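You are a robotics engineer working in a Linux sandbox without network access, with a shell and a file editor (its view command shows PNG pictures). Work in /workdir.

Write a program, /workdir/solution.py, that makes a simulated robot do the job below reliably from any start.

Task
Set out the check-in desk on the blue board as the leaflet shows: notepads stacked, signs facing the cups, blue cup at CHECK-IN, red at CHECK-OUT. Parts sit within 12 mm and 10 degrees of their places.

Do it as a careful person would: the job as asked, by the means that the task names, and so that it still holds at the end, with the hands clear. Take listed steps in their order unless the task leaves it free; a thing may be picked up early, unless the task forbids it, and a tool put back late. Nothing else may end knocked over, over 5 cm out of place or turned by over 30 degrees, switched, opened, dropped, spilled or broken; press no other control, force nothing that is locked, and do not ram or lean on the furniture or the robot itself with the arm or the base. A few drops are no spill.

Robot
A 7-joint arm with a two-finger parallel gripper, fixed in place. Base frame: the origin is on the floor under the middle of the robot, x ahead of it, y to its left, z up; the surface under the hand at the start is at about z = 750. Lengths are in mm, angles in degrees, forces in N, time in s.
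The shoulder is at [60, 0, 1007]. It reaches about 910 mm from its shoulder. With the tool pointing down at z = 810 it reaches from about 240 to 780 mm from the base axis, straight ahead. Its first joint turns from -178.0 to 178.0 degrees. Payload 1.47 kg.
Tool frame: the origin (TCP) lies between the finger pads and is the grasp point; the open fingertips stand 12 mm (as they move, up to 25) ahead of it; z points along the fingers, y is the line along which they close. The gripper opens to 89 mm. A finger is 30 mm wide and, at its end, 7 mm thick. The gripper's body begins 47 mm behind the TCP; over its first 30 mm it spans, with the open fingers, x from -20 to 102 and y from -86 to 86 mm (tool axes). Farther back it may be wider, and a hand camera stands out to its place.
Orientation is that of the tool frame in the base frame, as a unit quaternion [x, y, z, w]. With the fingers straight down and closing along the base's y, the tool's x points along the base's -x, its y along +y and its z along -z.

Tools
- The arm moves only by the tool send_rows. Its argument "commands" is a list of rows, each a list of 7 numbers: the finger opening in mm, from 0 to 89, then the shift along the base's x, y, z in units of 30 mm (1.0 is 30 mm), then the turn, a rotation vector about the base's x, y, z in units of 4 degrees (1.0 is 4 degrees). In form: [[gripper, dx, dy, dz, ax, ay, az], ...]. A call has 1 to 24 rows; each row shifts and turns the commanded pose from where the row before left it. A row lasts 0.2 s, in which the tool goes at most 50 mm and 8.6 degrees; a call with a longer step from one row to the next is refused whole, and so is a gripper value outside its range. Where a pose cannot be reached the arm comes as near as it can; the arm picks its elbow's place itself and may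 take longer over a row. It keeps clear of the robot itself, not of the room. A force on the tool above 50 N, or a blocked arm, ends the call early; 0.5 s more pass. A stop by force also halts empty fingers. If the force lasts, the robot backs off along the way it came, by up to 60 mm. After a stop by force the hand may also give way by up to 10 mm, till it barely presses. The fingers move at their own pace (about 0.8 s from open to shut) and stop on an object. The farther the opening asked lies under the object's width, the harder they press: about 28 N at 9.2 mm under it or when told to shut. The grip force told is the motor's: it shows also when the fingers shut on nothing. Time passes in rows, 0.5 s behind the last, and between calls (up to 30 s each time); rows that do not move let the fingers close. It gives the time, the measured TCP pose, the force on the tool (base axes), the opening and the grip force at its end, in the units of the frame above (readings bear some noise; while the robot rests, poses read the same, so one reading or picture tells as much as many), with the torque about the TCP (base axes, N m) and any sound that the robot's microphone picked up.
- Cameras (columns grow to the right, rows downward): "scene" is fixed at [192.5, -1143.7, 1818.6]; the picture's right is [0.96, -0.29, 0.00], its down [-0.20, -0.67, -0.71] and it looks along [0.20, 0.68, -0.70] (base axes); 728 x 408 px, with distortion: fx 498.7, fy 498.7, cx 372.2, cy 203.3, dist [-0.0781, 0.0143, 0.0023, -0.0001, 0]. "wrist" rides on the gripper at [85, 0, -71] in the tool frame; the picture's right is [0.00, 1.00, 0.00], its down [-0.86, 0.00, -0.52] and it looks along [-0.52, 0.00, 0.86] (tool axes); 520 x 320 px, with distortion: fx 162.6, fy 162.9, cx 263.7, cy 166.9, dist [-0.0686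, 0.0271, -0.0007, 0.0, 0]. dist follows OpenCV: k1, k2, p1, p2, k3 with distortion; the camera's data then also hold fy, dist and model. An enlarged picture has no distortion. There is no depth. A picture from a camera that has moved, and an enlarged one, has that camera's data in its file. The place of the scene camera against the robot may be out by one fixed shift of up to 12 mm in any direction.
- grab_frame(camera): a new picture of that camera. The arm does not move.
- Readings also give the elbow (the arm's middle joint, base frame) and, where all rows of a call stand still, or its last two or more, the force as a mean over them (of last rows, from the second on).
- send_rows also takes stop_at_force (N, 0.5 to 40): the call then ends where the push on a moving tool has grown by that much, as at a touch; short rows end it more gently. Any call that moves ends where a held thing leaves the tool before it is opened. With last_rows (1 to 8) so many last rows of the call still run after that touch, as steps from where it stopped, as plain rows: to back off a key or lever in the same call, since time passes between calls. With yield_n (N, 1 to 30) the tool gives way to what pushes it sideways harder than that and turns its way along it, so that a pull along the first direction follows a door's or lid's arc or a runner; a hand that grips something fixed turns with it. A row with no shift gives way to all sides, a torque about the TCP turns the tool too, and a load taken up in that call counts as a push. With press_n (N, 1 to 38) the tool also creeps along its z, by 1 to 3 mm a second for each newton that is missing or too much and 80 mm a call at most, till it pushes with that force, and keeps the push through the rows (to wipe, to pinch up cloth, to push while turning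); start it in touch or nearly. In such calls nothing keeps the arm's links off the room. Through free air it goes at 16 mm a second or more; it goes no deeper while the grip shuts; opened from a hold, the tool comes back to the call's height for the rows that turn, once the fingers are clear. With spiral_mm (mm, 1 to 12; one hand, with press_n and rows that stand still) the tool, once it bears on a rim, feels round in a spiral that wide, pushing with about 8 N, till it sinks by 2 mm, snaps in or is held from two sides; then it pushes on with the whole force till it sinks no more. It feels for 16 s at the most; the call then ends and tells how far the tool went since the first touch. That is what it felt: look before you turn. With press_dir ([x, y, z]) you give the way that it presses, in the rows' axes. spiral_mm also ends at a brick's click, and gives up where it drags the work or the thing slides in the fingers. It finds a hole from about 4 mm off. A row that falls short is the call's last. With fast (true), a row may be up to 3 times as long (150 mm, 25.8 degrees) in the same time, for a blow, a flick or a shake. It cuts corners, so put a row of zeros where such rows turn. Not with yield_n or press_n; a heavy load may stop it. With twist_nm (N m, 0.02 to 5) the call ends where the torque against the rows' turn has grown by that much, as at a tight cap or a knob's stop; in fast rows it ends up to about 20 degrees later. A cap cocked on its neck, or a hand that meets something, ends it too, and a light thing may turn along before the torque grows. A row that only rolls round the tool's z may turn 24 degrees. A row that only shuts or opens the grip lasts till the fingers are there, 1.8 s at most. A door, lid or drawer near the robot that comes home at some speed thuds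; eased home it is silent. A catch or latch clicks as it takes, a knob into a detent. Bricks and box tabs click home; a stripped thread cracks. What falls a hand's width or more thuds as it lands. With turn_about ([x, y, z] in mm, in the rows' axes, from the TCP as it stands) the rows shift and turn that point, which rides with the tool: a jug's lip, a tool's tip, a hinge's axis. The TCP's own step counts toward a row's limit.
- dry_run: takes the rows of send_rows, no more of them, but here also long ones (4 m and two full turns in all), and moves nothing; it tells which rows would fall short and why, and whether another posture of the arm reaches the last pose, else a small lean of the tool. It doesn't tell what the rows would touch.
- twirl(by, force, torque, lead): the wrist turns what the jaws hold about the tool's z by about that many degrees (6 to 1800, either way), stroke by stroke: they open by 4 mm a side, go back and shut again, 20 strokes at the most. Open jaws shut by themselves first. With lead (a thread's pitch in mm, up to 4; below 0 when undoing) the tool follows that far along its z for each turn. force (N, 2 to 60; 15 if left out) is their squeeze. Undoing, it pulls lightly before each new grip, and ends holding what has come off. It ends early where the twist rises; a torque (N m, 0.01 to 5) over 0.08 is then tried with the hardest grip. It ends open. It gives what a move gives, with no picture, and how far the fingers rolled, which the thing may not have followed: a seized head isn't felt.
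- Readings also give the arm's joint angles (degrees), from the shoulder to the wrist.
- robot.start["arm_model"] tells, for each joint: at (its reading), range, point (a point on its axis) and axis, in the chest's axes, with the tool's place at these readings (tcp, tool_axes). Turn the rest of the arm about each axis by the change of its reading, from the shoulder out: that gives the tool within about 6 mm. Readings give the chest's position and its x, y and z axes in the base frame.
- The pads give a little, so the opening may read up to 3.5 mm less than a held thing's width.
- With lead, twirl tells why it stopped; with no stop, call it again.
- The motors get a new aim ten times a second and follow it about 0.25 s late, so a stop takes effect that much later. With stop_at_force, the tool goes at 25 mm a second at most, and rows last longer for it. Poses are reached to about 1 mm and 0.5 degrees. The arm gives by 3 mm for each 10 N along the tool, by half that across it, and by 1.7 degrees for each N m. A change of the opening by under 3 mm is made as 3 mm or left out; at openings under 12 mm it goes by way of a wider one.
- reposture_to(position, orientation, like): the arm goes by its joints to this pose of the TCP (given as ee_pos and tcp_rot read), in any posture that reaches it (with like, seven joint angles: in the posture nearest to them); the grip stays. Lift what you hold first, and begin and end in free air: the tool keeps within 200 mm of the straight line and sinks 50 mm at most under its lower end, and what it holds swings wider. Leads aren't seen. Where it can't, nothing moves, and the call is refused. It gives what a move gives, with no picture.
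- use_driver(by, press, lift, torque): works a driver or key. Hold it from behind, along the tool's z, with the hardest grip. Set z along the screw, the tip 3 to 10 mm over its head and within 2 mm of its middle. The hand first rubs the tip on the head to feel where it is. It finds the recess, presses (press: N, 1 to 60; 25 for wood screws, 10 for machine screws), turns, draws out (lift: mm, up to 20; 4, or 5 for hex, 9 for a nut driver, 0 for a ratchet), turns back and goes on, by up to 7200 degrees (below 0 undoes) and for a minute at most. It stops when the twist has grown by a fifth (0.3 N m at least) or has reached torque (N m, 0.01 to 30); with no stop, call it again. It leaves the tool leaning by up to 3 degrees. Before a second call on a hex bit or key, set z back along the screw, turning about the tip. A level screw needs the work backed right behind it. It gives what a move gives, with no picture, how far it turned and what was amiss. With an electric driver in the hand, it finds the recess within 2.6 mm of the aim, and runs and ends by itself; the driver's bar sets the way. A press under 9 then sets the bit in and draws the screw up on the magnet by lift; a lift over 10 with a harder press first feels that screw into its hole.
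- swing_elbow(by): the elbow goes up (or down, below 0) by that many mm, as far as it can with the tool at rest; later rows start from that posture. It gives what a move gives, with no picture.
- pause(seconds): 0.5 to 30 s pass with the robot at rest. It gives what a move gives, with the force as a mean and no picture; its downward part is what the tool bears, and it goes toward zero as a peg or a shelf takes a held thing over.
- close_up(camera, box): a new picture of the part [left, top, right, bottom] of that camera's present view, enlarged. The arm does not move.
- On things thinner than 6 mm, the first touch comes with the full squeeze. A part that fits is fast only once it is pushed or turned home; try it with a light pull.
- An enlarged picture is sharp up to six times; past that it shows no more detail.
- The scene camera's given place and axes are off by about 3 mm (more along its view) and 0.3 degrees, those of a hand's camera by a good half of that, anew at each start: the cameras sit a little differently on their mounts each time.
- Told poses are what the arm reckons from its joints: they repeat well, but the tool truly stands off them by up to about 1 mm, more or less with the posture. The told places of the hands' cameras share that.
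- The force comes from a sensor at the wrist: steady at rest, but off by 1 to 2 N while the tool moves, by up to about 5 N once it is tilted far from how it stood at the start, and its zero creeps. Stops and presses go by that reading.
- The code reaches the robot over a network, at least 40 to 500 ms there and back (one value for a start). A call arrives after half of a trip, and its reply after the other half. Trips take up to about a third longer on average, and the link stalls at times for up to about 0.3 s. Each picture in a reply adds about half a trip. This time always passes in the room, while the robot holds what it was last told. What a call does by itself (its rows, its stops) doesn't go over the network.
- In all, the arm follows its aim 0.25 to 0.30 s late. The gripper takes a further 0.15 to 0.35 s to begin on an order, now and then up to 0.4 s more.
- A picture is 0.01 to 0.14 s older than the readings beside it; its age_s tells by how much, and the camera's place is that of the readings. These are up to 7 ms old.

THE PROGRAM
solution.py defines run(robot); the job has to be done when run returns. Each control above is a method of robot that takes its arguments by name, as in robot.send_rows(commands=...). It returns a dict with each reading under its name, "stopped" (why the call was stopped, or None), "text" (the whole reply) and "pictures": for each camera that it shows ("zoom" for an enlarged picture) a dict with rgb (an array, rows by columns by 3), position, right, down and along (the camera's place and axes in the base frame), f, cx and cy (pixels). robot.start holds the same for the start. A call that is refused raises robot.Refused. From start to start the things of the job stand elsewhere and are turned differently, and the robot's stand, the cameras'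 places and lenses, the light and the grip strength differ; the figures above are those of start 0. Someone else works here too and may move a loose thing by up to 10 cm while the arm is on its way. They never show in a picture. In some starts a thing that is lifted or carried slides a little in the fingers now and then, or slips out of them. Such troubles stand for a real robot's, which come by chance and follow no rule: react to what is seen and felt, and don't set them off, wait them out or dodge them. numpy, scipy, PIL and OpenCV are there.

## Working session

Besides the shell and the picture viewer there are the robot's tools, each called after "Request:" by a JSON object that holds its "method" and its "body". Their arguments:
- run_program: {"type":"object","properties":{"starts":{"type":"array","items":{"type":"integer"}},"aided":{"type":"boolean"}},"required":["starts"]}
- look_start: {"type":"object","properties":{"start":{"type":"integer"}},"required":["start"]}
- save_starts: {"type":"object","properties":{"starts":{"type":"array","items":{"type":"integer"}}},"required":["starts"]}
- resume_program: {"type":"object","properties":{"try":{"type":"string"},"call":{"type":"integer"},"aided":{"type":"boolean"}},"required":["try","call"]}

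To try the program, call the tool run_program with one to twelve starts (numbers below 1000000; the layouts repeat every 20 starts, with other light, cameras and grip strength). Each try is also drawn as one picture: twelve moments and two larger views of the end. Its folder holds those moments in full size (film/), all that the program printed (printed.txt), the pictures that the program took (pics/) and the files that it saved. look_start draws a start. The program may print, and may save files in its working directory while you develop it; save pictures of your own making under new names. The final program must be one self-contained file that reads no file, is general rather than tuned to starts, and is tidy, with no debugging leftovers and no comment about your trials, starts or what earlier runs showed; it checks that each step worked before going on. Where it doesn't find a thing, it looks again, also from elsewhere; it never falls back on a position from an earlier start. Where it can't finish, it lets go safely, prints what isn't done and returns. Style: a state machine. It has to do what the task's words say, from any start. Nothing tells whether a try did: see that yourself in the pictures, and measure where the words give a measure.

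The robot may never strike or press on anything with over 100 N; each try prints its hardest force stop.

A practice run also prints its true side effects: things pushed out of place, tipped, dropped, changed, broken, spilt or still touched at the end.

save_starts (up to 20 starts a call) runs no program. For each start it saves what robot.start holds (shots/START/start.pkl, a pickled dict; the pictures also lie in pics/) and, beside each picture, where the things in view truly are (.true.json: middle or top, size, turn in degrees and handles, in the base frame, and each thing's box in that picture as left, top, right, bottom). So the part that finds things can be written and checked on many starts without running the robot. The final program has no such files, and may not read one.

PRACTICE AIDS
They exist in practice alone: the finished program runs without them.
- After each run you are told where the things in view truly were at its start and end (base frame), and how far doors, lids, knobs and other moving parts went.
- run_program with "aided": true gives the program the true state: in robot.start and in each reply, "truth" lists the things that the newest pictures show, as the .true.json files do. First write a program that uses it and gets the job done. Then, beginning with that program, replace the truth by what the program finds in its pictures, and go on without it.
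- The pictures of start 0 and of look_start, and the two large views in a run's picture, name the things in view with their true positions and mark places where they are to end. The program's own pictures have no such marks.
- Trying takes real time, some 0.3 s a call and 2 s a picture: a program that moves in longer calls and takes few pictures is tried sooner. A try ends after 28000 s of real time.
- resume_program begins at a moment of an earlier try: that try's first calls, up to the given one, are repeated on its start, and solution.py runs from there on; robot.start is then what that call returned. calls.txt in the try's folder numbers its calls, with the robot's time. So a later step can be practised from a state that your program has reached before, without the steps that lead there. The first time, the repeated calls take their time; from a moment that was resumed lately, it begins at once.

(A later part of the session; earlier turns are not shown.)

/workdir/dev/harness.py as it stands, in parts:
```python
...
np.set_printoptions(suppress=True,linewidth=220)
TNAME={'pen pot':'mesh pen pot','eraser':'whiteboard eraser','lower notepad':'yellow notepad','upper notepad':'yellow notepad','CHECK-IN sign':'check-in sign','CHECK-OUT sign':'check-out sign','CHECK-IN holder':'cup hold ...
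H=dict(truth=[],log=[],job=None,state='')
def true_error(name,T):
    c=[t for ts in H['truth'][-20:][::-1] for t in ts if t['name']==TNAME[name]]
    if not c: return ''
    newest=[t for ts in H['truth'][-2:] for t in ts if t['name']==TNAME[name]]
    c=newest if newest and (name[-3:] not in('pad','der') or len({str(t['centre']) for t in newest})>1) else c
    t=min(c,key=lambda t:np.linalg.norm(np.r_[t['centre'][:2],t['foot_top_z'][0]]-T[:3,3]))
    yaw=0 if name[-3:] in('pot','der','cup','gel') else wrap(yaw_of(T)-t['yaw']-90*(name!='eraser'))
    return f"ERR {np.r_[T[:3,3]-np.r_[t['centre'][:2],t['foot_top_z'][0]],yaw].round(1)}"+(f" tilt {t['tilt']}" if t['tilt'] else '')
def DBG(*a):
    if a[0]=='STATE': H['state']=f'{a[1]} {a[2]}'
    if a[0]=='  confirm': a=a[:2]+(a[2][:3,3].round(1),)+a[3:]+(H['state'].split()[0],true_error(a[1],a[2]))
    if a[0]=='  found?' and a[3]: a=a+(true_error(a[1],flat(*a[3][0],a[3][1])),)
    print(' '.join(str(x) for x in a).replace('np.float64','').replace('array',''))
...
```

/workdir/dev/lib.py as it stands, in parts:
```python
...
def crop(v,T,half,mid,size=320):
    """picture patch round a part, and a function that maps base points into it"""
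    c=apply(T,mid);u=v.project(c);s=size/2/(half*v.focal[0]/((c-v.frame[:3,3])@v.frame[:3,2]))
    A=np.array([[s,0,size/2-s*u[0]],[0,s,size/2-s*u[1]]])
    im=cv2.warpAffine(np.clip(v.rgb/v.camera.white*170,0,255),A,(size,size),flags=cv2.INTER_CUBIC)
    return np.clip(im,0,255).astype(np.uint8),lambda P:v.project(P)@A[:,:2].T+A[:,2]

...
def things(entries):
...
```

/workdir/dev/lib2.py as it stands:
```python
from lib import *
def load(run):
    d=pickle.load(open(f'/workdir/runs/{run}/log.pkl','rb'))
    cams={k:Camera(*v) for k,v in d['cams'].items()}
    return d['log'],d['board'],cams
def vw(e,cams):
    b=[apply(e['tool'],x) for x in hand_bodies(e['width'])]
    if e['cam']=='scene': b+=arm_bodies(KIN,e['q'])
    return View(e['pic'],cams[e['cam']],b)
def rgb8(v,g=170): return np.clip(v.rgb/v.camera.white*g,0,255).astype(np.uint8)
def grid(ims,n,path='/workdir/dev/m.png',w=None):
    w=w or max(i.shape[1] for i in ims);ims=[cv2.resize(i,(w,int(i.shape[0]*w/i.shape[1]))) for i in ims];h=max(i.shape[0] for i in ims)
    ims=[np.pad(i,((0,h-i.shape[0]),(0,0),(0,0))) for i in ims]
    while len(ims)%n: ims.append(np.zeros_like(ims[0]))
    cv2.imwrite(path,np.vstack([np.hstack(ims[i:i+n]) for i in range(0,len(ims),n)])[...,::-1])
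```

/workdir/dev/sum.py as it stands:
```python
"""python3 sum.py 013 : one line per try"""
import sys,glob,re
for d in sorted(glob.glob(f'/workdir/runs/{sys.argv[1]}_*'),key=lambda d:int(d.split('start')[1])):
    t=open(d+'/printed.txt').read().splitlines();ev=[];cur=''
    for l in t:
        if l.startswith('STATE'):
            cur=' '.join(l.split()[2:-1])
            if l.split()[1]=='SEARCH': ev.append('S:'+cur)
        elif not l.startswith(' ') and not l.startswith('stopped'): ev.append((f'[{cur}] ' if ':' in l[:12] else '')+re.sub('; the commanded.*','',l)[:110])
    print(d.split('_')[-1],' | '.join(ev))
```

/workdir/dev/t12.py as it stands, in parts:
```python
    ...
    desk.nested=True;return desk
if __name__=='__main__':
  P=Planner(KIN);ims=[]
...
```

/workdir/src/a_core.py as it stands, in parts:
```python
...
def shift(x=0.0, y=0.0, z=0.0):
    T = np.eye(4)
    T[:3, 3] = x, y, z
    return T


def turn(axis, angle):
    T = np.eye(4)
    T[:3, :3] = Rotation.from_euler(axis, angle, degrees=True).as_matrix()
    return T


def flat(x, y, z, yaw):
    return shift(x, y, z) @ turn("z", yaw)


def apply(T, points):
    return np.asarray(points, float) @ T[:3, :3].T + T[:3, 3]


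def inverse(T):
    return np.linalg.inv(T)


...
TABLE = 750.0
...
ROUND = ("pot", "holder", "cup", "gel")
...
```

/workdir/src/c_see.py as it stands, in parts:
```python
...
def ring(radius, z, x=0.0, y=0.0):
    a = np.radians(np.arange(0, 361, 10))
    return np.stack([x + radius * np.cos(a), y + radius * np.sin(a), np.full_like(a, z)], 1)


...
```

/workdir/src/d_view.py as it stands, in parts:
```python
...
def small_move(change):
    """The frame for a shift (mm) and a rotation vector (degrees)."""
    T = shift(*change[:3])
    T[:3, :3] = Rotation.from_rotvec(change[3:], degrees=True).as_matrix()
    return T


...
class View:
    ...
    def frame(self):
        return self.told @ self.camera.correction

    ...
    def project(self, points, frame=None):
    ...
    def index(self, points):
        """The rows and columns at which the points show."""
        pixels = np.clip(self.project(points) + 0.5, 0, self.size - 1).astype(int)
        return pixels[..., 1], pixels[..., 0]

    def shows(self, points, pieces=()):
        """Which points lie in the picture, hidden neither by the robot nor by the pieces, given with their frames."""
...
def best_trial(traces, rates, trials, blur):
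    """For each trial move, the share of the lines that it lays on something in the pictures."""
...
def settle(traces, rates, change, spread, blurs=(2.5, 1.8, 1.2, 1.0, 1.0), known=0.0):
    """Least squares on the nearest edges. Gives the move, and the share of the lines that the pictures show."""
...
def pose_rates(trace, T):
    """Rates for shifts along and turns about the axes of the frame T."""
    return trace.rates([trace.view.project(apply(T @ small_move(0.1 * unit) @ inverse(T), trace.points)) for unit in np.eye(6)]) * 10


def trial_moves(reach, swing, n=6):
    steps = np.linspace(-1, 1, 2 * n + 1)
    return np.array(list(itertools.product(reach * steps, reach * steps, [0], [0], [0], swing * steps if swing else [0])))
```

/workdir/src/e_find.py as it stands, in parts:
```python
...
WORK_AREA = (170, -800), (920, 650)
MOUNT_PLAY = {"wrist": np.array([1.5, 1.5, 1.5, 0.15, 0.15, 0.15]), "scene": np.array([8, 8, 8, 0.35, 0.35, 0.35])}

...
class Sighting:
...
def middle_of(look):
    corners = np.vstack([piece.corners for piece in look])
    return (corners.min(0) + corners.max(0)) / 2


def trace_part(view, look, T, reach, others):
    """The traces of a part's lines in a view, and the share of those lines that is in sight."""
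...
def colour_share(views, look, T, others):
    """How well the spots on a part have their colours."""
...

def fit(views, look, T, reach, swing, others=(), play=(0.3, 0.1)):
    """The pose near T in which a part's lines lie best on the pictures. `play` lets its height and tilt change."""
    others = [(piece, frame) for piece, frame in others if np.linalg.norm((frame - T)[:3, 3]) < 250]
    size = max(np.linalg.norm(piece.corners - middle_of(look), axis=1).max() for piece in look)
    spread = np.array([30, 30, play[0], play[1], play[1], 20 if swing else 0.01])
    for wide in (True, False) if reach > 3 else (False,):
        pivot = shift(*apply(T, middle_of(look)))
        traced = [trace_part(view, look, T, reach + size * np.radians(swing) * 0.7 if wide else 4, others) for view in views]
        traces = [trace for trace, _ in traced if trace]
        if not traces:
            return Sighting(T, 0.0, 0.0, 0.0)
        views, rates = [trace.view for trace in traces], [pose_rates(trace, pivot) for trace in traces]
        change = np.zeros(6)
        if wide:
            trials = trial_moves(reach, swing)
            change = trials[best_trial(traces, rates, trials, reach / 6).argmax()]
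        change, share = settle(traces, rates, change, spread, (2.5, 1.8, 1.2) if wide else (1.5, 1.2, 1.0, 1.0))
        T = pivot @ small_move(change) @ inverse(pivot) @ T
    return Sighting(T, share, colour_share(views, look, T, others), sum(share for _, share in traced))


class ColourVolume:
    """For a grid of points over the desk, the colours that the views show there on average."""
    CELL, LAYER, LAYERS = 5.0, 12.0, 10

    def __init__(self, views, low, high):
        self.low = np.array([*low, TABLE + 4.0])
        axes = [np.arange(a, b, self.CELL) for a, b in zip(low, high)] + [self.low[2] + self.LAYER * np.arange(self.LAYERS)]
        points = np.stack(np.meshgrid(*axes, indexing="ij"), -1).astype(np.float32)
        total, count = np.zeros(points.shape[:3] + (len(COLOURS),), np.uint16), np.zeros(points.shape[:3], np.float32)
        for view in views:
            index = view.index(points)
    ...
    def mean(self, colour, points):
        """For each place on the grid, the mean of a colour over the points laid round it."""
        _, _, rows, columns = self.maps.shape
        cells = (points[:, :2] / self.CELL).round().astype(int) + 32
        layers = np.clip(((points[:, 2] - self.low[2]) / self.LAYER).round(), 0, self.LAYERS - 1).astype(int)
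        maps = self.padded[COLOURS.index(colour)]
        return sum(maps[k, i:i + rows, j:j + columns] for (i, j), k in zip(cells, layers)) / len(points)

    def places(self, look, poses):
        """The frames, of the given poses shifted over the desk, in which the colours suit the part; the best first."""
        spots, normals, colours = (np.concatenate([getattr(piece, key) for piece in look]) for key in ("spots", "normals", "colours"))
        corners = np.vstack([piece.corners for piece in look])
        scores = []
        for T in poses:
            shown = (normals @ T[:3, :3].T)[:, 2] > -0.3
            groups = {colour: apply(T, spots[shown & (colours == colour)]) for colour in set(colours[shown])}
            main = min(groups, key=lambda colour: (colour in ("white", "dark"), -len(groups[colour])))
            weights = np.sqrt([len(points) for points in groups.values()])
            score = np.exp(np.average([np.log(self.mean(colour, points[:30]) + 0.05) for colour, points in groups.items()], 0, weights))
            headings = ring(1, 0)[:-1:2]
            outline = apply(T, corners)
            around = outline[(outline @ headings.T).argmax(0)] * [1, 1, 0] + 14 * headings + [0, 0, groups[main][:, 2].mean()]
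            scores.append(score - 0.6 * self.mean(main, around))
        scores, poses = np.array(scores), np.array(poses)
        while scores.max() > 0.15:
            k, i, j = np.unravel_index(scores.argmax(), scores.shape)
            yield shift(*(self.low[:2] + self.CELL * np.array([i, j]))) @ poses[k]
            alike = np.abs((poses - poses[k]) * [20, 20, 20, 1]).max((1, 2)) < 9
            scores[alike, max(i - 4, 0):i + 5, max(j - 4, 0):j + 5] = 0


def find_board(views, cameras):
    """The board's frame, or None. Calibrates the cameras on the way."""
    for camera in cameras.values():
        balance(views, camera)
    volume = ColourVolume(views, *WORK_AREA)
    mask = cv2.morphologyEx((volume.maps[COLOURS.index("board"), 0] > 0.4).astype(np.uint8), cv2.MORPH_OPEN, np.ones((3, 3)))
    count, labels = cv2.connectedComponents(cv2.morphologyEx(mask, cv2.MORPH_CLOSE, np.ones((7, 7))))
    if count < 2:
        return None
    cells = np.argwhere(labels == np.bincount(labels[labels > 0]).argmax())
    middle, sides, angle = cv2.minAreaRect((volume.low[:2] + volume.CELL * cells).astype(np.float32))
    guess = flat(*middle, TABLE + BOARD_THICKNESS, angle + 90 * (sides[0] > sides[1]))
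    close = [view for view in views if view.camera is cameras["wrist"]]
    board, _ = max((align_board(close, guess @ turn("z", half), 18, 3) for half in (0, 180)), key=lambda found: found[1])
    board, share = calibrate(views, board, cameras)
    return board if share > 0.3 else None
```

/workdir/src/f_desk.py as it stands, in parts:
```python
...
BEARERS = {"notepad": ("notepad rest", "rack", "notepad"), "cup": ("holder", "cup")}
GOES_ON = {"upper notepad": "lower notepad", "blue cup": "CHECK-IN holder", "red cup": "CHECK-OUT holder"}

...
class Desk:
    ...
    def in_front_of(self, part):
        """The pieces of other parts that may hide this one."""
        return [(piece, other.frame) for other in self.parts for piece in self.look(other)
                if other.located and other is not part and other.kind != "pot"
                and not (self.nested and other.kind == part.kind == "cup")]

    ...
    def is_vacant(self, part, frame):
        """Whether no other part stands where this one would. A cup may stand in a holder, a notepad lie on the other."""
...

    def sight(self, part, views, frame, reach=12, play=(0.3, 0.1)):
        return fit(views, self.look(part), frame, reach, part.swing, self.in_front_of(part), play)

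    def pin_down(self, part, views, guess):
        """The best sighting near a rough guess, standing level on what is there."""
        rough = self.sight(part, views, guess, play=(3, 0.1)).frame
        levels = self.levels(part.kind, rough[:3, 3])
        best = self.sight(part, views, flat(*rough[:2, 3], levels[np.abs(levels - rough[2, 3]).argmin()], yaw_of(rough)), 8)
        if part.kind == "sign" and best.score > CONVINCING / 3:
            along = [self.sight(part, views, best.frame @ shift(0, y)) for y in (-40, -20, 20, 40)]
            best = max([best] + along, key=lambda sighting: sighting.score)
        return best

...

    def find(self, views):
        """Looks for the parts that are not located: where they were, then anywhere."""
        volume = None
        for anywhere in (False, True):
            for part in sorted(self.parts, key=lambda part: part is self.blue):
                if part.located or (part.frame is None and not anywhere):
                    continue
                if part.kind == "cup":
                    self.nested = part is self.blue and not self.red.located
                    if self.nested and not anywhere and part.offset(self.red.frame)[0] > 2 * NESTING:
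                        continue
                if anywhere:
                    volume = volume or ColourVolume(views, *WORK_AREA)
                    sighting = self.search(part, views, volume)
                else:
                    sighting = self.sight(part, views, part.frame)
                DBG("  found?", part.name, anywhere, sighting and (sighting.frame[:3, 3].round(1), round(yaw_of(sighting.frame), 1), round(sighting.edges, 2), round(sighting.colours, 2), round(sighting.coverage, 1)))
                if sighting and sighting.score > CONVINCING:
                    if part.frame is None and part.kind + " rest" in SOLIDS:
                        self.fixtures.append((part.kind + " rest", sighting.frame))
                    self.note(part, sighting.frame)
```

```bash
cd /workdir; ls -la runs/014_start64 runs/014_start67 runs/014_start62 2>&1 | head -30; free -m; dmesg 2>/dev/null | tail -5; grep -h DROPPED runs/014_*/printed.txt | cut -c9-220 | sort -s -k1,2
```

```text
runs/014_start62:
total 267232
drwxr-xr-x  4 agent agent      4096 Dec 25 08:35 .
drwxr-xr-x 46 agent agent      4096 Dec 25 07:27 ..
-rw-r--r--  1 agent agent     26618 Jan  1  1970 calls.txt
drwxr-xr-x  2 agent agent      4096 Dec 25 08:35 film
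-rw-r--r--  1 agent agent   1459940 Jan  1  1970 film.png
-rw-r--r--  1 agent agent 271864983 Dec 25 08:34 log.pkl
drwxr-xr-x  2 agent agent     36864 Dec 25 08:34 pics
-rw-r--r--  1 agent agent    131937 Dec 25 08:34 printed.txt
-rw-r--r--  1 agent agent     88930 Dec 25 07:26 solution.py

runs/014_start64:
total 220
drwxr-xr-x  4 agent agent  4096 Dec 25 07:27 .
drwxr-xr-x 46 agent agent  4096 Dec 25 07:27 ..
drwxr-xr-x  2 agent agent 36864 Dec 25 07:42 .link
drwxr-xr-x  2 agent agent 20480 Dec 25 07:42 pics
-rw-r--r--  1 agent agent 60044 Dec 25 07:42 printed.txt
-rw-r--r--  1 agent agent 88930 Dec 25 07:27 solution.py

runs/014_start67:
total 224
drwxr-xr-x  4 agent agent  4096 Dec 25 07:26 .
drwxr-xr-x 46 agent agent  4096 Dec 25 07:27 ..
drwxr-xr-x  2 agent agent 36864 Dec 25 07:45 .link
drwxr-xr-x  2 agent agent 20480 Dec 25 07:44 pics
-rw-r--r--  1 agent agent 62763 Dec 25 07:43 printed.txt
-rw-r--r--  1 agent agent 88930 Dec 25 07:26 solution.py
               total        used        free      shared  buff/cache   available
Mem:            3984         380        3179          13         664        3604
Swap:              0           0           0
CHECK-IN holder [411.8, 53.1, 861.7] {"('cup', [404.0, 37.0, 786.0], 86, [743.0, 829.0])"}
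CHECK-IN holder [366.5, 64.5, 861.1] {"('cup', [395.0, 50.0, 780.0], 20, [751.0, 809.0])"}
CHECK-IN holder [370.0, 75.3, 817.5] {"('cup', [419.0, 89.0, 771.0], 0, [756.0, 787.0])"}
CHECK-IN holder [659.1, -64.3, 853.0] {"('cup', [731.0, -145.0, 765.0], 0, [750.0, 781.0])", "('cup', [691.0, -67.0, 765.0], 0, [750.0, 781.0])"}
CHECK-IN holder [462.4, -14.9, 857.4] {"('cup', [716.0, -154.0, 765.0], 0, [750.0, 781.0])", "('cup', [509.0, -27.0, 807.0], 0, [792.0, 823.0])"}
CHECK-IN holder [559.1, -28.5, 849.1] {"('cup', [717.0, -170.0, 765.0], 0, [750.0, 781.0])", "('cup', [600.0, -27.0, 807.0], 0, [792.0, 823.0])"}
CHECK-IN sign [414.3, 95.3, 857.6] {"('che', [388.0, 99.0, 756.0], 0, [756.0, 757.0])"}
CHECK-IN sign [399.7, -15.2, 895.1] {"('che', [393.0, -8.0, 775.0], 33, [756.0, 793.0])"}
CHECK-IN sign [631.7, -385.9, 925.5] {"('che', [675.0, -426.0, 762.0], 20, [750.0, 774.0])"}
CHECK-IN sign [403.3, -82.7, 894.7] {"('che', [391.0, -64.0, 775.0], 33, [756.0, 793.0])"}
CHECK-IN sign [411.1, 5.8, 863.4] {"('che', [388.0, 17.0, 756.0], 0, [756.0, 757.0])"}
CHECK-IN sign [408.7, 6.6, 857.7] {"('che', [382.0, -9.0, 756.0], 0, [756.0, 757.0])"}
CHECK-IN sign [485.6, -281.4, 914.9] {"('che', [525.0, -265.0, 782.0], 51, [756.0, 809.0])"}
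CHECK-OUT holder [342.2, -205.3, 812.9] {"('cup', [350.0, -207.0, 771.0], 0, [756.0, 787.0])", "('cup', [404.0, 37.0, 786.0], 86, [743.0, 829.0])"}
CHECK-OUT holder [460.2, -174.0, 853.3] {"('cup', [507.0, -176.0, 785.0], 86, [746.0, 824.0])", "('cup', [395.0, 50.0, 780.0], 20, [751.0, 809.0])"}
CHECK-OUT holder [638.1, -213.2, 878.4] {"('cup', [681.0, -177.0, 765.0], 0, [750.0, 781.0])"}
CHECK-OUT holder [301.6, -249.6, 832.8] {"('cup', [304.0, 50.0, 771.0], 0, [756.0, 787.0])", "('cup', [305.0, -251.0, 771.0], 0, [756.0, 787.0])"}
CHECK-OUT sign [633.8, 205.4, 969.7] {"('che', [660.0, 243.0, 781.0], 111, [750.0, 813.0])"}
CHECK-OUT sign [710.2, 283.3, 946.0] {"('che', [736.0, 292.0, 770.0], 0, [770.0, 771.0])"}
CHECK-OUT sign [688.1, 196.2, 949.9] {"('che', [711.0, 189.0, 768.0], 32, [750.0, 786.0])"}
CHECK-OUT sign [414.6, -164.3, 907.3] {"('che', [417.0, -155.0, 757.0], 0, [756.0, 758.0])"}
CHECK-OUT sign [695.7, 217.8, 930.0] {"('che', [727.0, 231.0, 770.0], 0, [770.0, 771.0])"}
CHECK-OUT sign [678.1, 184.6, 966.4] {"('che', [699.0, 198.0, 763.0], 22, [750.0, 776.0])"}
CHECK-OUT sign [498.6, 72.0, 957.4] {"('che', [542.0, 85.0, 756.0], 0, [756.0, 757.0])"}
CHECK-OUT sign [469.7, -85.7, 904.7] {"('che', [409.0, -133.0, 756.0], 0, [756.0, 757.0])"}
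blue cup [505.5, 130.0, 862.8] {"('blu', [547.0, 139.0, 796.0], 0, [756.0, 836.0])", "('red', [547.0, 139.0, 804.0], 0, [764.0, 844.0])"}
blue cup [358.9, 14.2, 911.6] {"('blu', [436.0, -11.0, 814.0], 47, [759.0, 868.0])", "('red', [442.0, -11.0, 819.0], 47, [765.0, 874.0])"}
blue cup [655.5, 43.7, 902.6] {"('red', [729.0, 25.0, 779.0], 83, [734.0, 823.0])", "('blu', [721.0, 27.0, 778.0], 83, [733.0, 822.0])"}
eraser [437.2, -41.9, 859.6] {"('whi', [436.0, 8.0, 775.0], 0, [756.0, 794.0])"}
eraser [482.2, 31.5, 912.9] {"('whi', [475.0, 129.0, 782.0], 90, [756.0, 808.0])"}
eraser [487.5, 239.1, 909.1] {"('whi', [502.0, 270.0, 769.0], 0, [750.0, 788.0])"}
eraser [519.9, 324.2, 841.3] {"('whi', [522.0, 321.0, 769.0], 0, [750.0, 788.0])"}
eraser [529.1, 203.0, 813.8] {"('whi', [523.0, 243.0, 769.0], 0, [750.0, 788.0])"}
eraser [554.8, 35.0, 915.9] {"('whi', [552.0, 67.0, 876.0], 5, [854.0, 898.0])"}
eraser [559.1, -300.4, 813.4] {"('whi', [560.0, -300.0, 775.0], 0, [756.0, 794.0])"}
eraser [563.0, -264.3, 845.7] {"('whi', [567.0, -239.0, 775.0], 0, [756.0, 794.0])"}
hand gel [496.3, -141.4, 890.8] {"('han', [521.0, -146.0, 844.0], 0, [792.0, 896.0])"}
hand gel [303.2, -51.2, 884.9] {"('han', [316.0, -51.0, 808.0], 0, [756.0, 860.0])"}
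hand gel [475.3, -289.3, 873.6] {"('han', [513.0, -302.0, 808.0], 1, [756.0, 861.0])"}
hand gel [427.5, -93.9, 891.1] {"('han', [434.0, -110.0, 839.0], 22, [781.0, 898.0])"}
hand gel [336.9, -95.6, 856.8] {"('han', [350.0, -105.0, 808.0], 39, [753.0, 864.0])"}
pen pot [569.5, 97.8, 873.4] {"('mes', [562.0, 130.0, 809.0], 4, [754.0, 863.0])"}
pen pot [551.2, -15.1, 897.8] {"('mes', [552.0, 18.0, 830.0], 5, [775.0, 886.0])"}
pen pot [553.0, 143.0, 873.4] {"('mes', [560.0, 98.0, 806.0], 0, [756.0, 856.0])"}
pen pot [549.5, -99.9, 898.0] {"('mes', [542.0, -152.0, 830.0], 5, [775.0, 885.0])"}
pen pot [558.3, -197.9, 897.9] {"('mes', [550.0, -271.0, 806.0], 0, [756.0, 856.0])"}
pen pot [484.8, -30.9, 898.0] {"('mes', [489.0, -102.0, 806.0], 0, [756.0, 856.0])"}
pen pot [496.2, 25.2, 898.2] {"('mes', [509.0, -2.0, 820.0], 35, [742.0, 898.0])"}
pen pot [517.0, -333.1, 874.1] {"('mes', [552.0, -321.0, 808.0], 3, [755.0, 862.0])"}
red cup [331.6, -187.6, 904.6] {"('red', [394.0, -171.0, 784.0], 83, [732.0, 835.0])"}
red cup [324.4, 15.3, 957.4] {"('red', [305.0, 49.0, 808.0], 0, [768.0, 848.0])"}
```

```bash
cd /workdir/dev; python3 sum.py 014 | sed 's/carry: let go on purpose/DROP/g' | cut -c1-1500
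```

```text
start62 DROPPED pen pot [569.5, 97.8, 873.4] {"('mes', [562.0, 130.0, 809.0], 4, [754.0, 863.0])"} | [pen pot] DROP | S:pen pot | DROPPED eraser [487.5, 239.1, 909.1] {"('whi', [502.0, 270.0, 769.0], 0, [750.0, 788.0])"} | [eraser] DROP | S:eraser | DROPPED CHECK-IN sign [414.3, 95.3, 857.6] {"('che', [388.0, 99.0, 756.0], 0, [756.0, 757.0])"} | [CHECK-IN sign] DROP | S:CHECK-IN sign | DROPPED CHECK-OUT sign [633.8, 205.4, 969.7] {"('che', [660.0, 243.0, 781.0], 111, [750.0, 813.0])"} | [CHECK-OUT sign] DROP | S:CHECK-OUT sign | S:CHECK-OUT sign | DROPPED CHECK-IN holder [411.8, 53.1, 861.7] {"('cup', [404.0, 37.0, 786.0], 86, [743.0, 829.0])"} | [CHECK-IN holder] DROP | S:CHECK-IN holder | S:CHECK-IN holder | DROPPED CHECK-OUT holder [342.2, -205.3, 812.9] {"('cup', [350.0, -207.0, 771.0], 0, [756.0, 787.0])", "('cup' | [CHECK-OUT holder] DROP | S:CHECK-OUT holder | [CHECK-OUT sign] take: the CHECK-OUT sign has moved | DROPPED red cup [331.6, -187.6, 904.6] {"('red', [394.0, -171.0, 784.0], 83, [732.0, 835.0])"} | [red cup] DROP | S:red cup | S:red cup | S:CHECK-OUT sign | DROPPED hand gel [496.3, -141.4, 890.8] {"('han', [521.0, -146.0, 844.0], 0, [792.0, 896.0])"} | [hand gel] DROP | S:hand gel | S:hand gel | Not in place: CHECK-OUT sign, CHECK-IN holder, blue cup, red cup, hand gel. | cpu 470 pictures 489 time 2216.6
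start63 DROPPED pen pot [551.2, -15.1, 897.8] {"('mes', [552.0, 18.0, 830.0], 5, [775.0, 886.0])"} | [pen pot] DROP | S:pen pot | DROPPED eraser [519.9, 324.2, 841.3] {"('whi', [522.0, 321.0, 769.0], 0, [750.0, 788.0])"} | [eraser] DROP | S:eraser | DROPPED CHECK-IN sign [399.7, -15.2, 895.1] {"('che', [393.0, -8.0, 775.0], 33, [756.0, 793.0])"} | [CHECK-IN sign] DROP | S:CHECK-IN sign | S:CHECK-IN sign | DROPPED CHECK-OUT sign [710.2, 283.3, 946.0] {"('che', [736.0, 292.0, 770.0], 0, [770.0, 771.0])"} | [CHECK-OUT sign] DROP | S:CHECK-OUT sign | DROPPED CHECK-IN holder [366.5, 64.5, 861.1] {"('cup', [395.0, 50.0, 780.0], 20, [751.0, 809.0])"} | [CHECK-IN holder] DROP | S:CHECK-IN holder | DROPPED CHECK-OUT holder [460.2, -174.0, 853.3] {"('cup', [507.0, -176.0, 785.0], 86, [746.0, 824.0])", "('cup | [CHECK-OUT holder] DROP | S:CHECK-OUT holder | S:CHECK-OUT holder | DROPPED hand gel [303.2, -51.2, 884.9] {"('han', [316.0, -51.0, 808.0], 0, [756.0, 860.0])"} | [hand gel] DROP | S:hand gel | S:CHECK-IN sign | S:CHECK-IN sign | S:CHECK-OUT holder | S:hand gel | S:hand gel | S:CHECK-OUT sign | Not in place: lower notepad, upper notepad, CHECK-IN sign, CHECK-IN holder, CHECK-OUT holder, blue cup, red cu | cpu 321 pictures 515 time 1605.0
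start64 DROPPED pen pot [553.0, 143.0, 873.4] {"('mes', [560.0, 98.0, 806.0], 0, [756.0, 856.0])"} | [pen pot] DROP | S:pen pot | DROPPED eraser [437.2, -41.9, 859.6] {"('whi', [436.0, 8.0, 775.0], 0, [756.0, 794.0])"} | [eraser] DROP | S:eraser | DROPPED CHECK-IN sign [631.7, -385.9, 925.5] {"('che', [675.0, -426.0, 762.0], 20, [750.0, 774.0])"} | [CHECK-IN sign] DROP | S:CHECK-IN sign | S:CHECK-IN sign | DROPPED CHECK-OUT sign [688.1, 196.2, 949.9] {"('che', [711.0, 189.0, 768.0], 32, [750.0, 786.0])"} | [CHECK-OUT sign] DROP | S:CHECK-OUT sign | S:CHECK-OUT sign | S:CHECK-IN sign
start65 DROPPED pen pot [549.5, -99.9, 898.0] {"('mes', [542.0, -152.0, 830.0], 5, [775.0, 885.0])"} | [pen pot] DROP | S:pen pot | S:pen pot | DROPPED eraser [529.1, 203.0, 813.8] {"('whi', [523.0, 243.0, 769.0], 0, [750.0, 788.0])"} | [eraser] DROP | S:eraser | [eraser] set_down: a pose is out of reach | S:eraser | [eraser] carry: the eraser did not come along | S:eraser | [eraser] carry: the eraser did not come along | S:eraser | [eraser] set_down: the eraser touched down too early | S:eraser | DROPPED CHECK-IN sign [403.3, -82.7, 894.7] {"('che', [391.0, -64.0, 775.0], 33, [756.0, 793.0])"} | [CHECK-IN sign] DROP | S:CHECK-IN sign | S:CHECK-IN sign | DROPPED CHECK-OUT sign [414.6, -164.3, 907.3] {"('che', [417.0, -155.0, 757.0], 0, [756.0, 758.0])"} | [CHECK-OUT sign] DROP | S:CHECK-OUT sign | DROPPED CHECK-IN holder [370.0, 75.3, 817.5] {"('cup', [419.0, 89.0, 771.0], 0, [756.0, 787.0])"} | [CHECK-IN holder] DROP | S:CHECK-IN holder | [CHECK-IN sign] carry: stopped in row 6: the held thing left the tool | DROPPED CHECK-OUT holder [638.1, -213.2, 878.4] {"('cup', [681.0, -177.0, 765.0], 0, [750.0, 781.0])"} | [CHECK-OUT holder] DROP | S:CHECK-OUT holder | DROPPED blue cup [505.5, 130.0, 862.8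] {"('blu', [547.0, 139.0, 796.0], 0, [756.0, 836.0])", "('red', [547.0,  | [blue cup] DROP | S:blue cup | [red cup] carry: stopped in row 4: the held thing left the tool | S:red cup | DROPPED red cup [324.4, 15.3, 957.4] {"('red', [305.0, 49.0, 808.0], 0, [768.0, 848.0])"} | [red cup
start66 DROPPED pen pot [558.3, -197.9, 897.9] {"('mes', [550.0, -271.0, 806.0], 0, [756.0, 856.0])"} | [pen pot] DROP | S:pen pot | DROPPED eraser [559.1, -300.4, 813.4] {"('whi', [560.0, -300.0, 775.0], 0, [756.0, 794.0])"} | [eraser] DROP | S:eraser | DROPPED CHECK-IN sign [411.1, 5.8, 863.4] {"('che', [388.0, 17.0, 756.0], 0, [756.0, 757.0])"} | [CHECK-IN sign] DROP | S:CHECK-IN sign | DROPPED CHECK-OUT sign [695.7, 217.8, 930.0] {"('che', [727.0, 231.0, 770.0], 0, [770.0, 771.0])"} | [CHECK-OUT sign] DROP | S:CHECK-OUT sign | S:CHECK-IN holder | DROPPED CHECK-IN holder [659.1, -64.3, 853.0] {"('cup', [731.0, -145.0, 765.0], 0, [750.0, 781.0])", "('cup',  | [CHECK-IN holder] DROP | S:CHECK-IN holder | DROPPED CHECK-OUT holder [301.6, -249.6, 832.8] {"('cup', [304.0, 50.0, 771.0], 0, [756.0, 787.0])", "('cup',  | [CHECK-OUT holder] DROP | S:CHECK-OUT holder | DROPPED blue cup [358.9, 14.2, 911.6] {"('blu', [436.0, -11.0, 814.0], 47, [759.0, 868.0])", "('red', [442.0,  | [blue cup] DROP | S:blue cup | S:blue cup | DROPPED hand gel [427.5, -93.9, 891.1] {"('han', [434.0, -110.0, 839.0], 22, [781.0, 898.0])"} | [hand gel] DROP | S:hand gel | S:hand gel | Not in place: blue cup, red cup, hand gel. | cpu 349 pictures 356 time 1223.0
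start67 DROPPED pen pot [484.8, -30.9, 898.0] {"('mes', [489.0, -102.0, 806.0], 0, [756.0, 856.0])"} | [pen pot] DROP | S:pen pot | DROPPED eraser [554.8, 35.0, 915.9] {"('whi', [552.0, 67.0, 876.0], 5, [854.0, 898.0])"} | [eraser] DROP | S:eraser | S:eraser | DROPPED CHECK-IN sign [408.7, 6.6, 857.7] {"('che', [382.0, -9.0, 756.0], 0, [756.0, 757.0])"} | [CHECK-IN sign] DROP | S:CHECK-IN sign | DROPPED CHECK-OUT sign [678.1, 184.6, 966.4] {"('che', [699.0, 198.0, 763.0], 22, [750.0, 776.0])"} | [CHECK-OUT sign] DROP | S:CHECK-OUT sign | S:CHECK-OUT sign | DROPPED CHECK-IN holder [462.4, -14.9, 857.4] {"('cup', [716.0, -154.0, 765.0], 0, [750.0, 781.0])", "('cup',  | [CHECK-IN holder] DROP | S:CHECK-IN holder
start68 DROPPED pen pot [496.2, 25.2, 898.2] {"('mes', [509.0, -2.0, 820.0], 35, [742.0, 898.0])"} | [pen pot] DROP | S:pen pot | S:pen pot | DROPPED eraser [482.2, 31.5, 912.9] {"('whi', [475.0, 129.0, 782.0], 90, [756.0, 808.0])"} | [eraser] DROP | S:eraser | S:eraser | [upper notepad] set_down: stopped in row 12: the force on the tool passed its limit at 57 N (the readings are from after the s | [upper notepad] recover: a pose is out of reach | S:upper notepad | [upper notepad] search: a pose is out of reach | S:upper notepad | DROPPED CHECK-OUT sign [498.6, 72.0, 957.4] {"('che', [542.0, 85.0, 756.0], 0, [756.0, 757.0])"} | [CHECK-OUT sign] DROP | S:CHECK-OUT sign | S:CHECK-OUT sign | [CHECK-OUT sign] take: the CHECK-OUT sign has moved | S:CHECK-OUT sign
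start69 DROPPED pen pot [517.0, -333.1, 874.1] {"('mes', [552.0, -321.0, 808.0], 3, [755.0, 862.0])"} | [pen pot] DROP | S:pen pot | [pen pot] carry: stopped in row 15: the held thing left the tool | S:pen pot | DROPPED eraser [563.0, -264.3, 845.7] {"('whi', [567.0, -239.0, 775.0], 0, [756.0, 794.0])"} | [eraser] DROP | S:eraser | DROPPED CHECK-IN sign [485.6, -281.4, 914.9] {"('che', [525.0, -265.0, 782.0], 51, [756.0, 809.0])"} | [CHECK-IN sign] DROP | S:CHECK-IN sign | S:CHECK-IN sign | DROPPED CHECK-OUT sign [469.7, -85.7, 904.7] {"('che', [409.0, -133.0, 756.0], 0, [756.0, 757.0])"} | [CHECK-OUT sign] DROP | S:CHECK-OUT sign | DROPPED CHECK-IN holder [559.1, -28.5, 849.1] {"('cup', [717.0, -170.0, 765.0], 0, [750.0, 781.0])", "('cup',  | [CHECK-IN holder] DROP | S:CHECK-IN holder | S:CHECK-IN holder | S:CHECK-OUT holder | S:CHECK-OUT holder | DROPPED blue cup [655.5, 43.7, 902.6] {"('red', [729.0, 25.0, 779.0], 83, [734.0, 823.0])", "('blu', [721.0, 2 | [blue cup] DROP | S:blue cup | S:blue cup | DROPPED hand gel [336.9, -95.6, 856.8] {"('han', [350.0, -105.0, 808.0], 39, [753.0, 864.0])"} | [hand gel] DROP | S:hand gel | Not in place: CHECK-IN sign, CHECK-OUT holder, blue cup, red cup. | cpu 446 pictures 485 time 1710.4
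```

```bash
cd /workdir/dev
cat > cases.py <<'EOF'
from lib2 import *
TN={'pen pot':'mesh pen pot','eraser':'whiteboard eraser','lower notepad':'yellow notepad','upper notepad':'yellow notepad','CHECK-IN sign':'check-in sign','CHECK-OUT sign':'check-out sign','CHECK-IN holder':'cup holder','CHECK-OUT holder':'cup holder','blue cup':'blue paper cup','red cup':'red paper cup','hand gel':'hand gel'}
if __name__=='__main__':
  C=[]
  for s in (62,63,65,66,69):
    L,B,cams=load(f'014_start{s}');i=0;seen=set()
    drops={}
    for l in open(f'/workdir/runs/014_start{s}/printed.txt'):
        if l.startswith('DROPPED'): drops[l[8:l.index('[')-1]]=eval(l[l.index('['):l.index(']')+1])
    while i<len(L):
        j=i
        while j<len(L) and L[j]['tag']==L[i]['tag']: j+=1
        tag=L[i]['tag'];name=tag[7:]
        if tag.startswith('SEARCH') and name in drops and name not in seen:
            seen.add(name);es=L[i:min(j,i+26)]
            tr=[t for e in es[:7] for t in e['truth'] if t['name']==TN[name]]
            if tr:
                t=min(tr,key=lambda t:np.linalg.norm(np.subtract(t['centre'],drops[name])))
                if t['tilt']>2 or t['foot_top_z'][0]>772:
                    allt=things(L[max(0,i-30):i][::-1][:0]+es[:7])
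                    C.append(dict(s=s,name=name,t=t,es=es,cams=cams,B=B,drop=drops[name],all=allt));print(s,name,len(es),t)
        i=j
  pickle.dump(C,open('cases14.pkl','wb'))
  ims=[]
  for c in C:
    vs=[vw(e,c['cams']) for e in c['es'][:7]];P=np.array(c['t']['centre'])
    vs=[v for v in vs if v.shows(P[None])[0]]
    v=min(vs,key=lambda v:np.abs(v.project(P)/v.size-.5).max()+(v.size[0]>600)) if vs else None
    if v: ims.append(crop(v,shift(*P),130,np.zeros(3),260)[0])
  grid(ims,5)
EOF
python3 cases.py
```

```text
62 CHECK-OUT sign 26 {'name': 'check-out sign', 'centre': [660.0, 243.0, 781.0], 'size': [206.0, 67.0, 1.0], 'yaw': -6.0, 'tilt': 111, 'foot_top_z': [750.0, 813.0]}
62 CHECK-IN holder 26 {'name': 'cup holder', 'centre': [404.0, 37.0, 786.0], 'size': [60.0, 60.0, 31.0], 'yaw': -78.0, 'tilt': 86, 'foot_top_z': [743.0, 829.0]}
62 red cup 26 {'name': 'red paper cup', 'centre': [394.0, -171.0, 784.0], 'size': [68.0, 68.0, 80.0], 'yaw': -85.0, 'tilt': 83, 'foot_top_z': [732.0, 835.0]}
62 hand gel 26 {'name': 'hand gel', 'centre': [522.0, -132.0, 844.0], 'size': [42.0, 42.0, 104.0], 'yaw': -113.0, 'tilt': 0, 'foot_top_z': [792.0, 896.0]}
63 CHECK-IN sign 26 {'name': 'check-in sign', 'centre': [393.0, -8.0, 775.0], 'size': [206.0, 67.0, 1.0], 'yaw': -117.0, 'tilt': 33, 'foot_top_z': [756.0, 793.0]}
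63 CHECK-IN holder 7 {'name': 'cup holder', 'centre': [395.0, 50.0, 780.0], 'size': [60.0, 60.0, 31.0], 'yaw': -62.0, 'tilt': 20, 'foot_top_z': [751.0, 809.0]}
63 CHECK-OUT holder 26 {'name': 'cup holder', 'centre': [507.0, -176.0, 785.0], 'size': [60.0, 60.0, 31.0], 'yaw': -167.0, 'tilt': 86, 'foot_top_z': [746.0, 824.0]}
65 pen pot 26 {'name': 'mesh pen pot', 'centre': [539.0, -121.0, 819.0], 'size': [91.0, 91.0, 100.0], 'yaw': -77.0, 'tilt': 32, 'foot_top_z': [749.0, 890.0]}
65 CHECK-IN sign 26 {'name': 'check-in sign', 'centre': [391.0, -64.0, 775.0], 'size': [206.0, 67.0, 1.0], 'yaw': -116.0, 'tilt': 33, 'foot_top_z': [756.0, 793.0]}
66 blue cup 26 {'name': 'blue paper cup', 'centre': [436.0, -11.0, 814.0], 'size': [68.0, 68.0, 80.0], 'yaw': -86.0, 'tilt': 47, 'foot_top_z': [759.0, 868.0]}
66 hand gel 26 {'name': 'hand gel', 'centre': [378.0, -110.0, 777.0], 'size': [42.0, 42.0, 104.0], 'yaw': -89.0, 'tilt': 90, 'foot_top_z': [748.0, 806.0]}
69 CHECK-IN sign 26 {'name': 'check-in sign', 'centre': [525.0, -265.0, 782.0], 'size': [206.0, 67.0, 1.0], 'yaw': -168.0, 'tilt': 51, 'foot_top_z': [756.0, 809.0]}
69 CHECK-IN holder 26 {'name': 'cup holder', 'centre': [600.0, -27.0, 807.0], 'size': [60.0, 60.0, 31.0], 'yaw': -71.0, 'tilt': 0, 'foot_top_z': [792.0, 823.0]}
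69 blue cup 26 {'name': 'blue paper cup', 'centre': [721.0, 27.0, 778.0], 'size': [68.0, 68.0, 80.0], 'yaw': -106.0, 'tilt': 83, 'foot_top_z': [733.0, 822.0]}
```

View /workdir/dev/m.png

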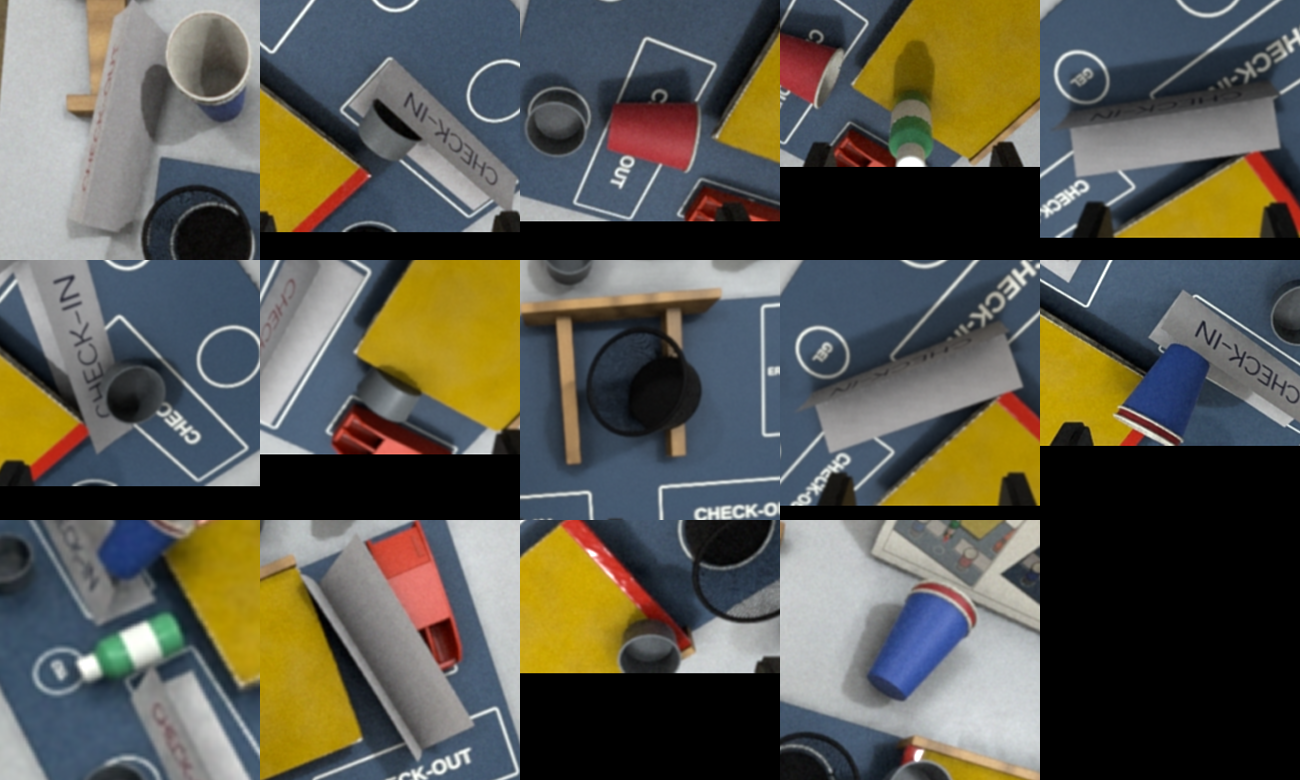

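```bash
cd /workdir; python3 - <<'EOF'
p='src/d_view.py';s=open(p).read()
s+='''

def tumble(traces, rates, reach, swing):
    """The best move in all six ways, found by drawing trials ever closer round the best so far."""
    random, best, spread = np.random.default_rng(0), np.zeros(6), np.repeat([reach, swing], 3) / 2
    for share in (1, 0.5, 0.25):
        trials = best + share * spread * np.vstack([np.zeros(6), random.normal(size=(500, 6))])
        best = trials[best_trial(traces, rates, trials, max(share * reach / 4, 1.5)).argmax()]
    return best
'''
open(p,'w').write(s)
p='src/e_find.py';s=open(p).read()
old=s[s.index('def fit(views'):s.index('class ColourVolume')]
new='''def fit(views, look, T, reach, swing, others=(), play=SEATED):
    """The pose near T in which a part's lines lie best on the pictures. `play` lets its height and tilt change."""
    others = [(piece, frame) for piece, frame in others if np.linalg.norm((frame - T)[:3, 3]) < 250]
    size = max(np.linalg.norm(piece.corners - middle_of(look), axis=1).max() for piece in look)
    spread = np.array([30, 30, play[0], play[1], play[1], 20 if swing else 0.01])
    for wide in (True, False):
        pivot = shift(*apply(T, middle_of(look)))
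        traced = [trace_part(view, look, T, reach + size * np.radians(swing) * 0.7 if wide else 4, others) for view in views]
        traces = [trace for trace, _ in traced if trace]
        if not traces:
            return Sighting(T, 0.0, 0.0, 0.0)
        views, rates = [trace.view for trace in traces], [pose_rates(trace, pivot) for trace in traces]
        change = np.zeros(6)
        if wide and play is LOOSE:
            change = tumble(traces, rates, reach, swing)
        elif wide:
            trials = trial_moves(reach, swing)
            change = trials[best_trial(traces, rates, trials, reach / 6).argmax()]
        change, share = settle(traces, rates, change, spread, (2.5, 1.8, 1.2) if wide else (1.5, 1.2, 1.0, 1.0))
        T = pivot @ small_move(change) @ inverse(pivot) @ T
    return Sighting(T, share, colour_share(views, look, T, others), sum(share for _, share in traced))


'''
s=s.replace(old,new)
s=s.replace('''MOUNT_PLAY =''','''SEATED, LEVEL, LOOSE = (0.3, 0.1), (3, 0.1), (10, 10)   # by how much a part's height and tilt are in doubt
MOUNT_PLAY =''')
old=s[s.index('    def places(self'):s.index('def find_board')]
new='''    def places(self, look, poses):
        """The frames, of the given poses shifted over the desk, in which the colours suit the part; the best first."""
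        spots, normals, colours = (np.concatenate([getattr(piece, key) for piece in look]) for key in ("spots", "normals", "colours"))
        corners = np.vstack([piece.corners for piece in look])
        headings = ring(1, 0)[:-1:2]
        scores = np.zeros((len(poses), *self.maps.shape[2:]), np.float32)
        for score, T in zip(scores, poses):
            shown = (normals @ T[:3, :3].T)[:, 2] > -0.3
            groups = {colour: apply(T, spots[shown & (colours == colour)]) for colour in set(colours[shown])}
            if groups:
                main = min(groups, key=lambda colour: (colour in ("white", "dark"), -len(groups[colour])))
                weights = np.sqrt([len(points) for points in groups.values()])
                inside = np.average([np.log(self.mean(colour, points[:30]) + 0.05) for colour, points in groups.items()], 0, weights)
                outline = apply(T, corners)
                around = outline[(outline @ headings.T).argmax(0)] * [1, 1, 0] + 14 * headings + [0, 0, groups[main][:, 2].mean()]
                score[:] = np.exp(inside) - 0.6 * self.mean(main, around)
        shapes = np.array([apply(T, [(0, 0, 0), (0, 0, 50), (50, 0, 0)]) for T in poses])
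        while scores.max() > 0.15:
            k, i, j = np.unravel_index(scores.argmax(), scores.shape)
            yield shift(*(self.low[:2] + self.CELL * np.array([i, j]))) @ poses[k]
            alike = np.linalg.norm(shapes - shapes[k], axis=2).max(1) < 24
            scores[alike, max(i - 4, 0):i + 5, max(j - 4, 0):j + 5] = 0


'''
s=s.replace(old,new).replace('CELL, LAYER, LAYERS = 5.0, 12.0, 10','CELL, LAYER, LAYERS = 5.0, 12.0, 12')
open(p,'w').write(s)
p='src/f_desk.py';s=open(p).read()
s=s.replace('''    def sight(self, part, views, frame, reach=12, play=(0.3, 0.1)):
        return fit(views, self.look(part), frame, reach, part.swing, self.in_front_of(part), play)''','''    def sight(self, part, views, frame, reach=12, play=SEATED):
        return fit(views, self.look(part), frame, reach, reach if play is LOOSE else part.swing, self.in_front_of(part), play)''')
s=s.replace('play=(3, 0.1)','play=LEVEL')
s=s.replace('''    def find(self, views):''','''    def search_fallen(self, part, views):
        """The best sighting of a part that may lie in any way, and on anything, near where it was last."""
        look = self.look(part)
        corners, centred = np.vstack([piece.corners for piece in look]), shift(*-middle_of(look))
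        tilts = [turn("y", tilt) for tilt in (0, 25, 50, 75, 95)]
        if part.kind not in ROUND:
            tilts = [turn("x", roll) @ turn("y", pitch) for roll, pitch in FALLEN[part.kind]]
        poses = []
        for heading, tilt in itertools.product(range(0, 360, 15), tilts):
            T = turn("z", heading) @ tilt @ centred
            if part.swing or T[2, 2] < 1 or heading == 0:
                poses += [shift(0, 0, TABLE + level - apply(T, corners)[:, 2].min()) @ T for level in (3, 22, 41)]
        volume = ColourVolume(views, part.frame[:2, 3] - 220, part.frame[:2, 3] + 220)
        guesses = (T for T in itertools.islice(volume.places(look, poses), 300) if self.is_vacant(part, T))
        frames = list(itertools.islice(guesses, 24))
        sightings = []
        for reach, count in ((16, 8), (12, 4), (8, 2), (5, 1)):
            sightings = [self.sight(part, views, T, reach, LOOSE) for T in frames]
            sightings = sorted((s for s in sightings if self.is_vacant(part, s.frame)), key=lambda s: -s.score)
            DBG("  fallen", part.name, [(round(s.edges, 2), round(s.colours, 2)) for s in sightings[:8]])
            frames = [s.frame for s in sightings[:count]]
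        return sightings[0] if sightings else None

    def find(self, views):''')
s=s.replace('''GOES_ON =''','''FALLEN = {"eraser": [(roll, pitch) for roll in (-90, -60, -30, 0, 30, 60, 90) for pitch in (-20, 0, 20)],
          "sign": [(roll, pitch) for roll in (-12, 0, 12) for pitch in (-50, -25, 0, 25, 50)],
          "notepad": [(roll, pitch) for roll in (-12, 0, 12) for pitch in (-12, 0, 12)]}
GOES_ON =''')
open(p,'w').write(s)
EOF
cd dev; cat > t16.py <<'EOF'
from cases import *
C=pickle.load(open('cases14.pkl','rb'));S.DBG=lambda *a:None
def desk_for(c):
    d=Desk(c['B']);part=d.part(c['name']);d.nested=c['name']=='blue cup'
    for k,T,t in c['all']:
        if t['tilt']>3 or t['centre']==c['t']['centre'] or('cup' in k and part.kind=='cup'): continue
        free=[p for p in d.parts if p is not part and p.frame is None and (p.name==k or p.kind==k or 'nested '+p.name==k)]
        if free: free[0].frame=T;free[0].located=True
    part.frame=flat(*c['drop'][:2],756,0);return d,part
if __name__=='__main__':
  ims=[];n=int(sys.argv[1]);h=int(sys.argv[2])
  for c in C[h::2]:
    d,part=desk_for(c);views=[vw(e,c['cams']) for e in c['es'][:n]];t0=time.time()
    s=d.search_fallen(part,views)
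    if s is None: print(c['s'],c['name'],None);continue
    T=s.frame;m=apply(T,[0,0,c['t']['size'][2]/2])
    print(c['s'],c['name'],f'{s.edges:.2f} {s.colours:.2f} cov {s.coverage:.1f} err',(m-c['t']['centre']).round(1),'tilt',round(np.degrees(np.arccos(T[2,2]))),c['t']['tilt'],f'{time.time()-t0:.0f}s',flush=True)
EOF
(export OMP_NUM_THREADS=1; python3 t16.py 7 0 & python3 t16.py 7 1; wait)
```

```text
62 CHECK-IN holder 0.69 0.84 cov 3.9 err [ 0.8 -1.   0.5] tilt 86 86 3s
62 CHECK-OUT sign 0.34 0.88 cov 4.9 err [  1.2  11.5 -10.5] tilt 3 111 5s
62 hand gel 0.54 0.89 cov 4.4 err [ 1.4 -0.1  6. ] tilt 4 0 4s
63 CHECK-IN holder 0.54 0.97 cov 7.0 err [-0.8  0.7 -2. ] tilt 21 20 3s
62 red cup 0.74 0.99 cov 4.3 err [ 0.1 -0.6  1.5] tilt 82 83 4s
65 pen pot 0.53 1.00 cov 5.2 err [0.3 0.2 0.6] tilt 31 32 4s
63 CHECK-IN sign 0.46 0.66 cov 4.8 err [-23.7  75.3  54.1] tilt 50 33 5s
63 CHECK-OUT holder 0.53 0.96 cov 4.1 err [-112.9  226.    -4.6] tilt 19 86 3s
66 blue cup 0.74 0.98 cov 3.9 err [-0.  -0.1 -1.3] tilt 46 47 4s
65 CHECK-IN sign 0.27 0.58 cov 5.2 err [-23.7 105.3  20.9] tilt 27 33 5s
69 CHECK-IN sign 0.39 0.75 cov 4.1 err [ 37.   60.9 -37.4] tilt 31 51 5s
66 hand gel 0.74 0.77 cov 0.9 err [-0.1  5.8 -7.4] tilt 111 90 1s
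69 CHECK-IN holder 0.62 0.79 cov 3.9 err [-6.1  1.3 30.9] tilt 100 0 3s
69 blue cup 0.60 0.97 cov 4.2 err [-1.1 -1.2 -0.2] tilt 81 83 4s
```

```bash
cd /workdir/dev; cat > t17.py <<'EOF'
from t16 import *
ims=[]
for i in map(int,sys.argv[2:]):
    c=C[i];d,part=desk_for(c);views=[vw(e,c['cams']) for e in c['es'][:int(sys.argv[1])]]
    s=d.search_fallen(part,views);P=np.array(c['t']['centre'])
    vs=[v for v in views if v.shows(P[None])[0]];vs=vs[:3]+vs[-1:]
    for v in vs:
        im,f=crop(v,shift(*P),150,np.zeros(3),320);tr,_=trace_part(v,d.look(part),s.frame,4,[])
        if tr:
            for u in f(tr.points): cv2.circle(im,tuple(u.round().astype(int).tolist()),1,(255,0,255),-1)
        ims.append(im)
    ims+= [ims[-1]*0]*(4-len(vs))
grid(ims,4)
EOF
python3 t17.py 7 4 8 11 12
```

```text
(no output)
```

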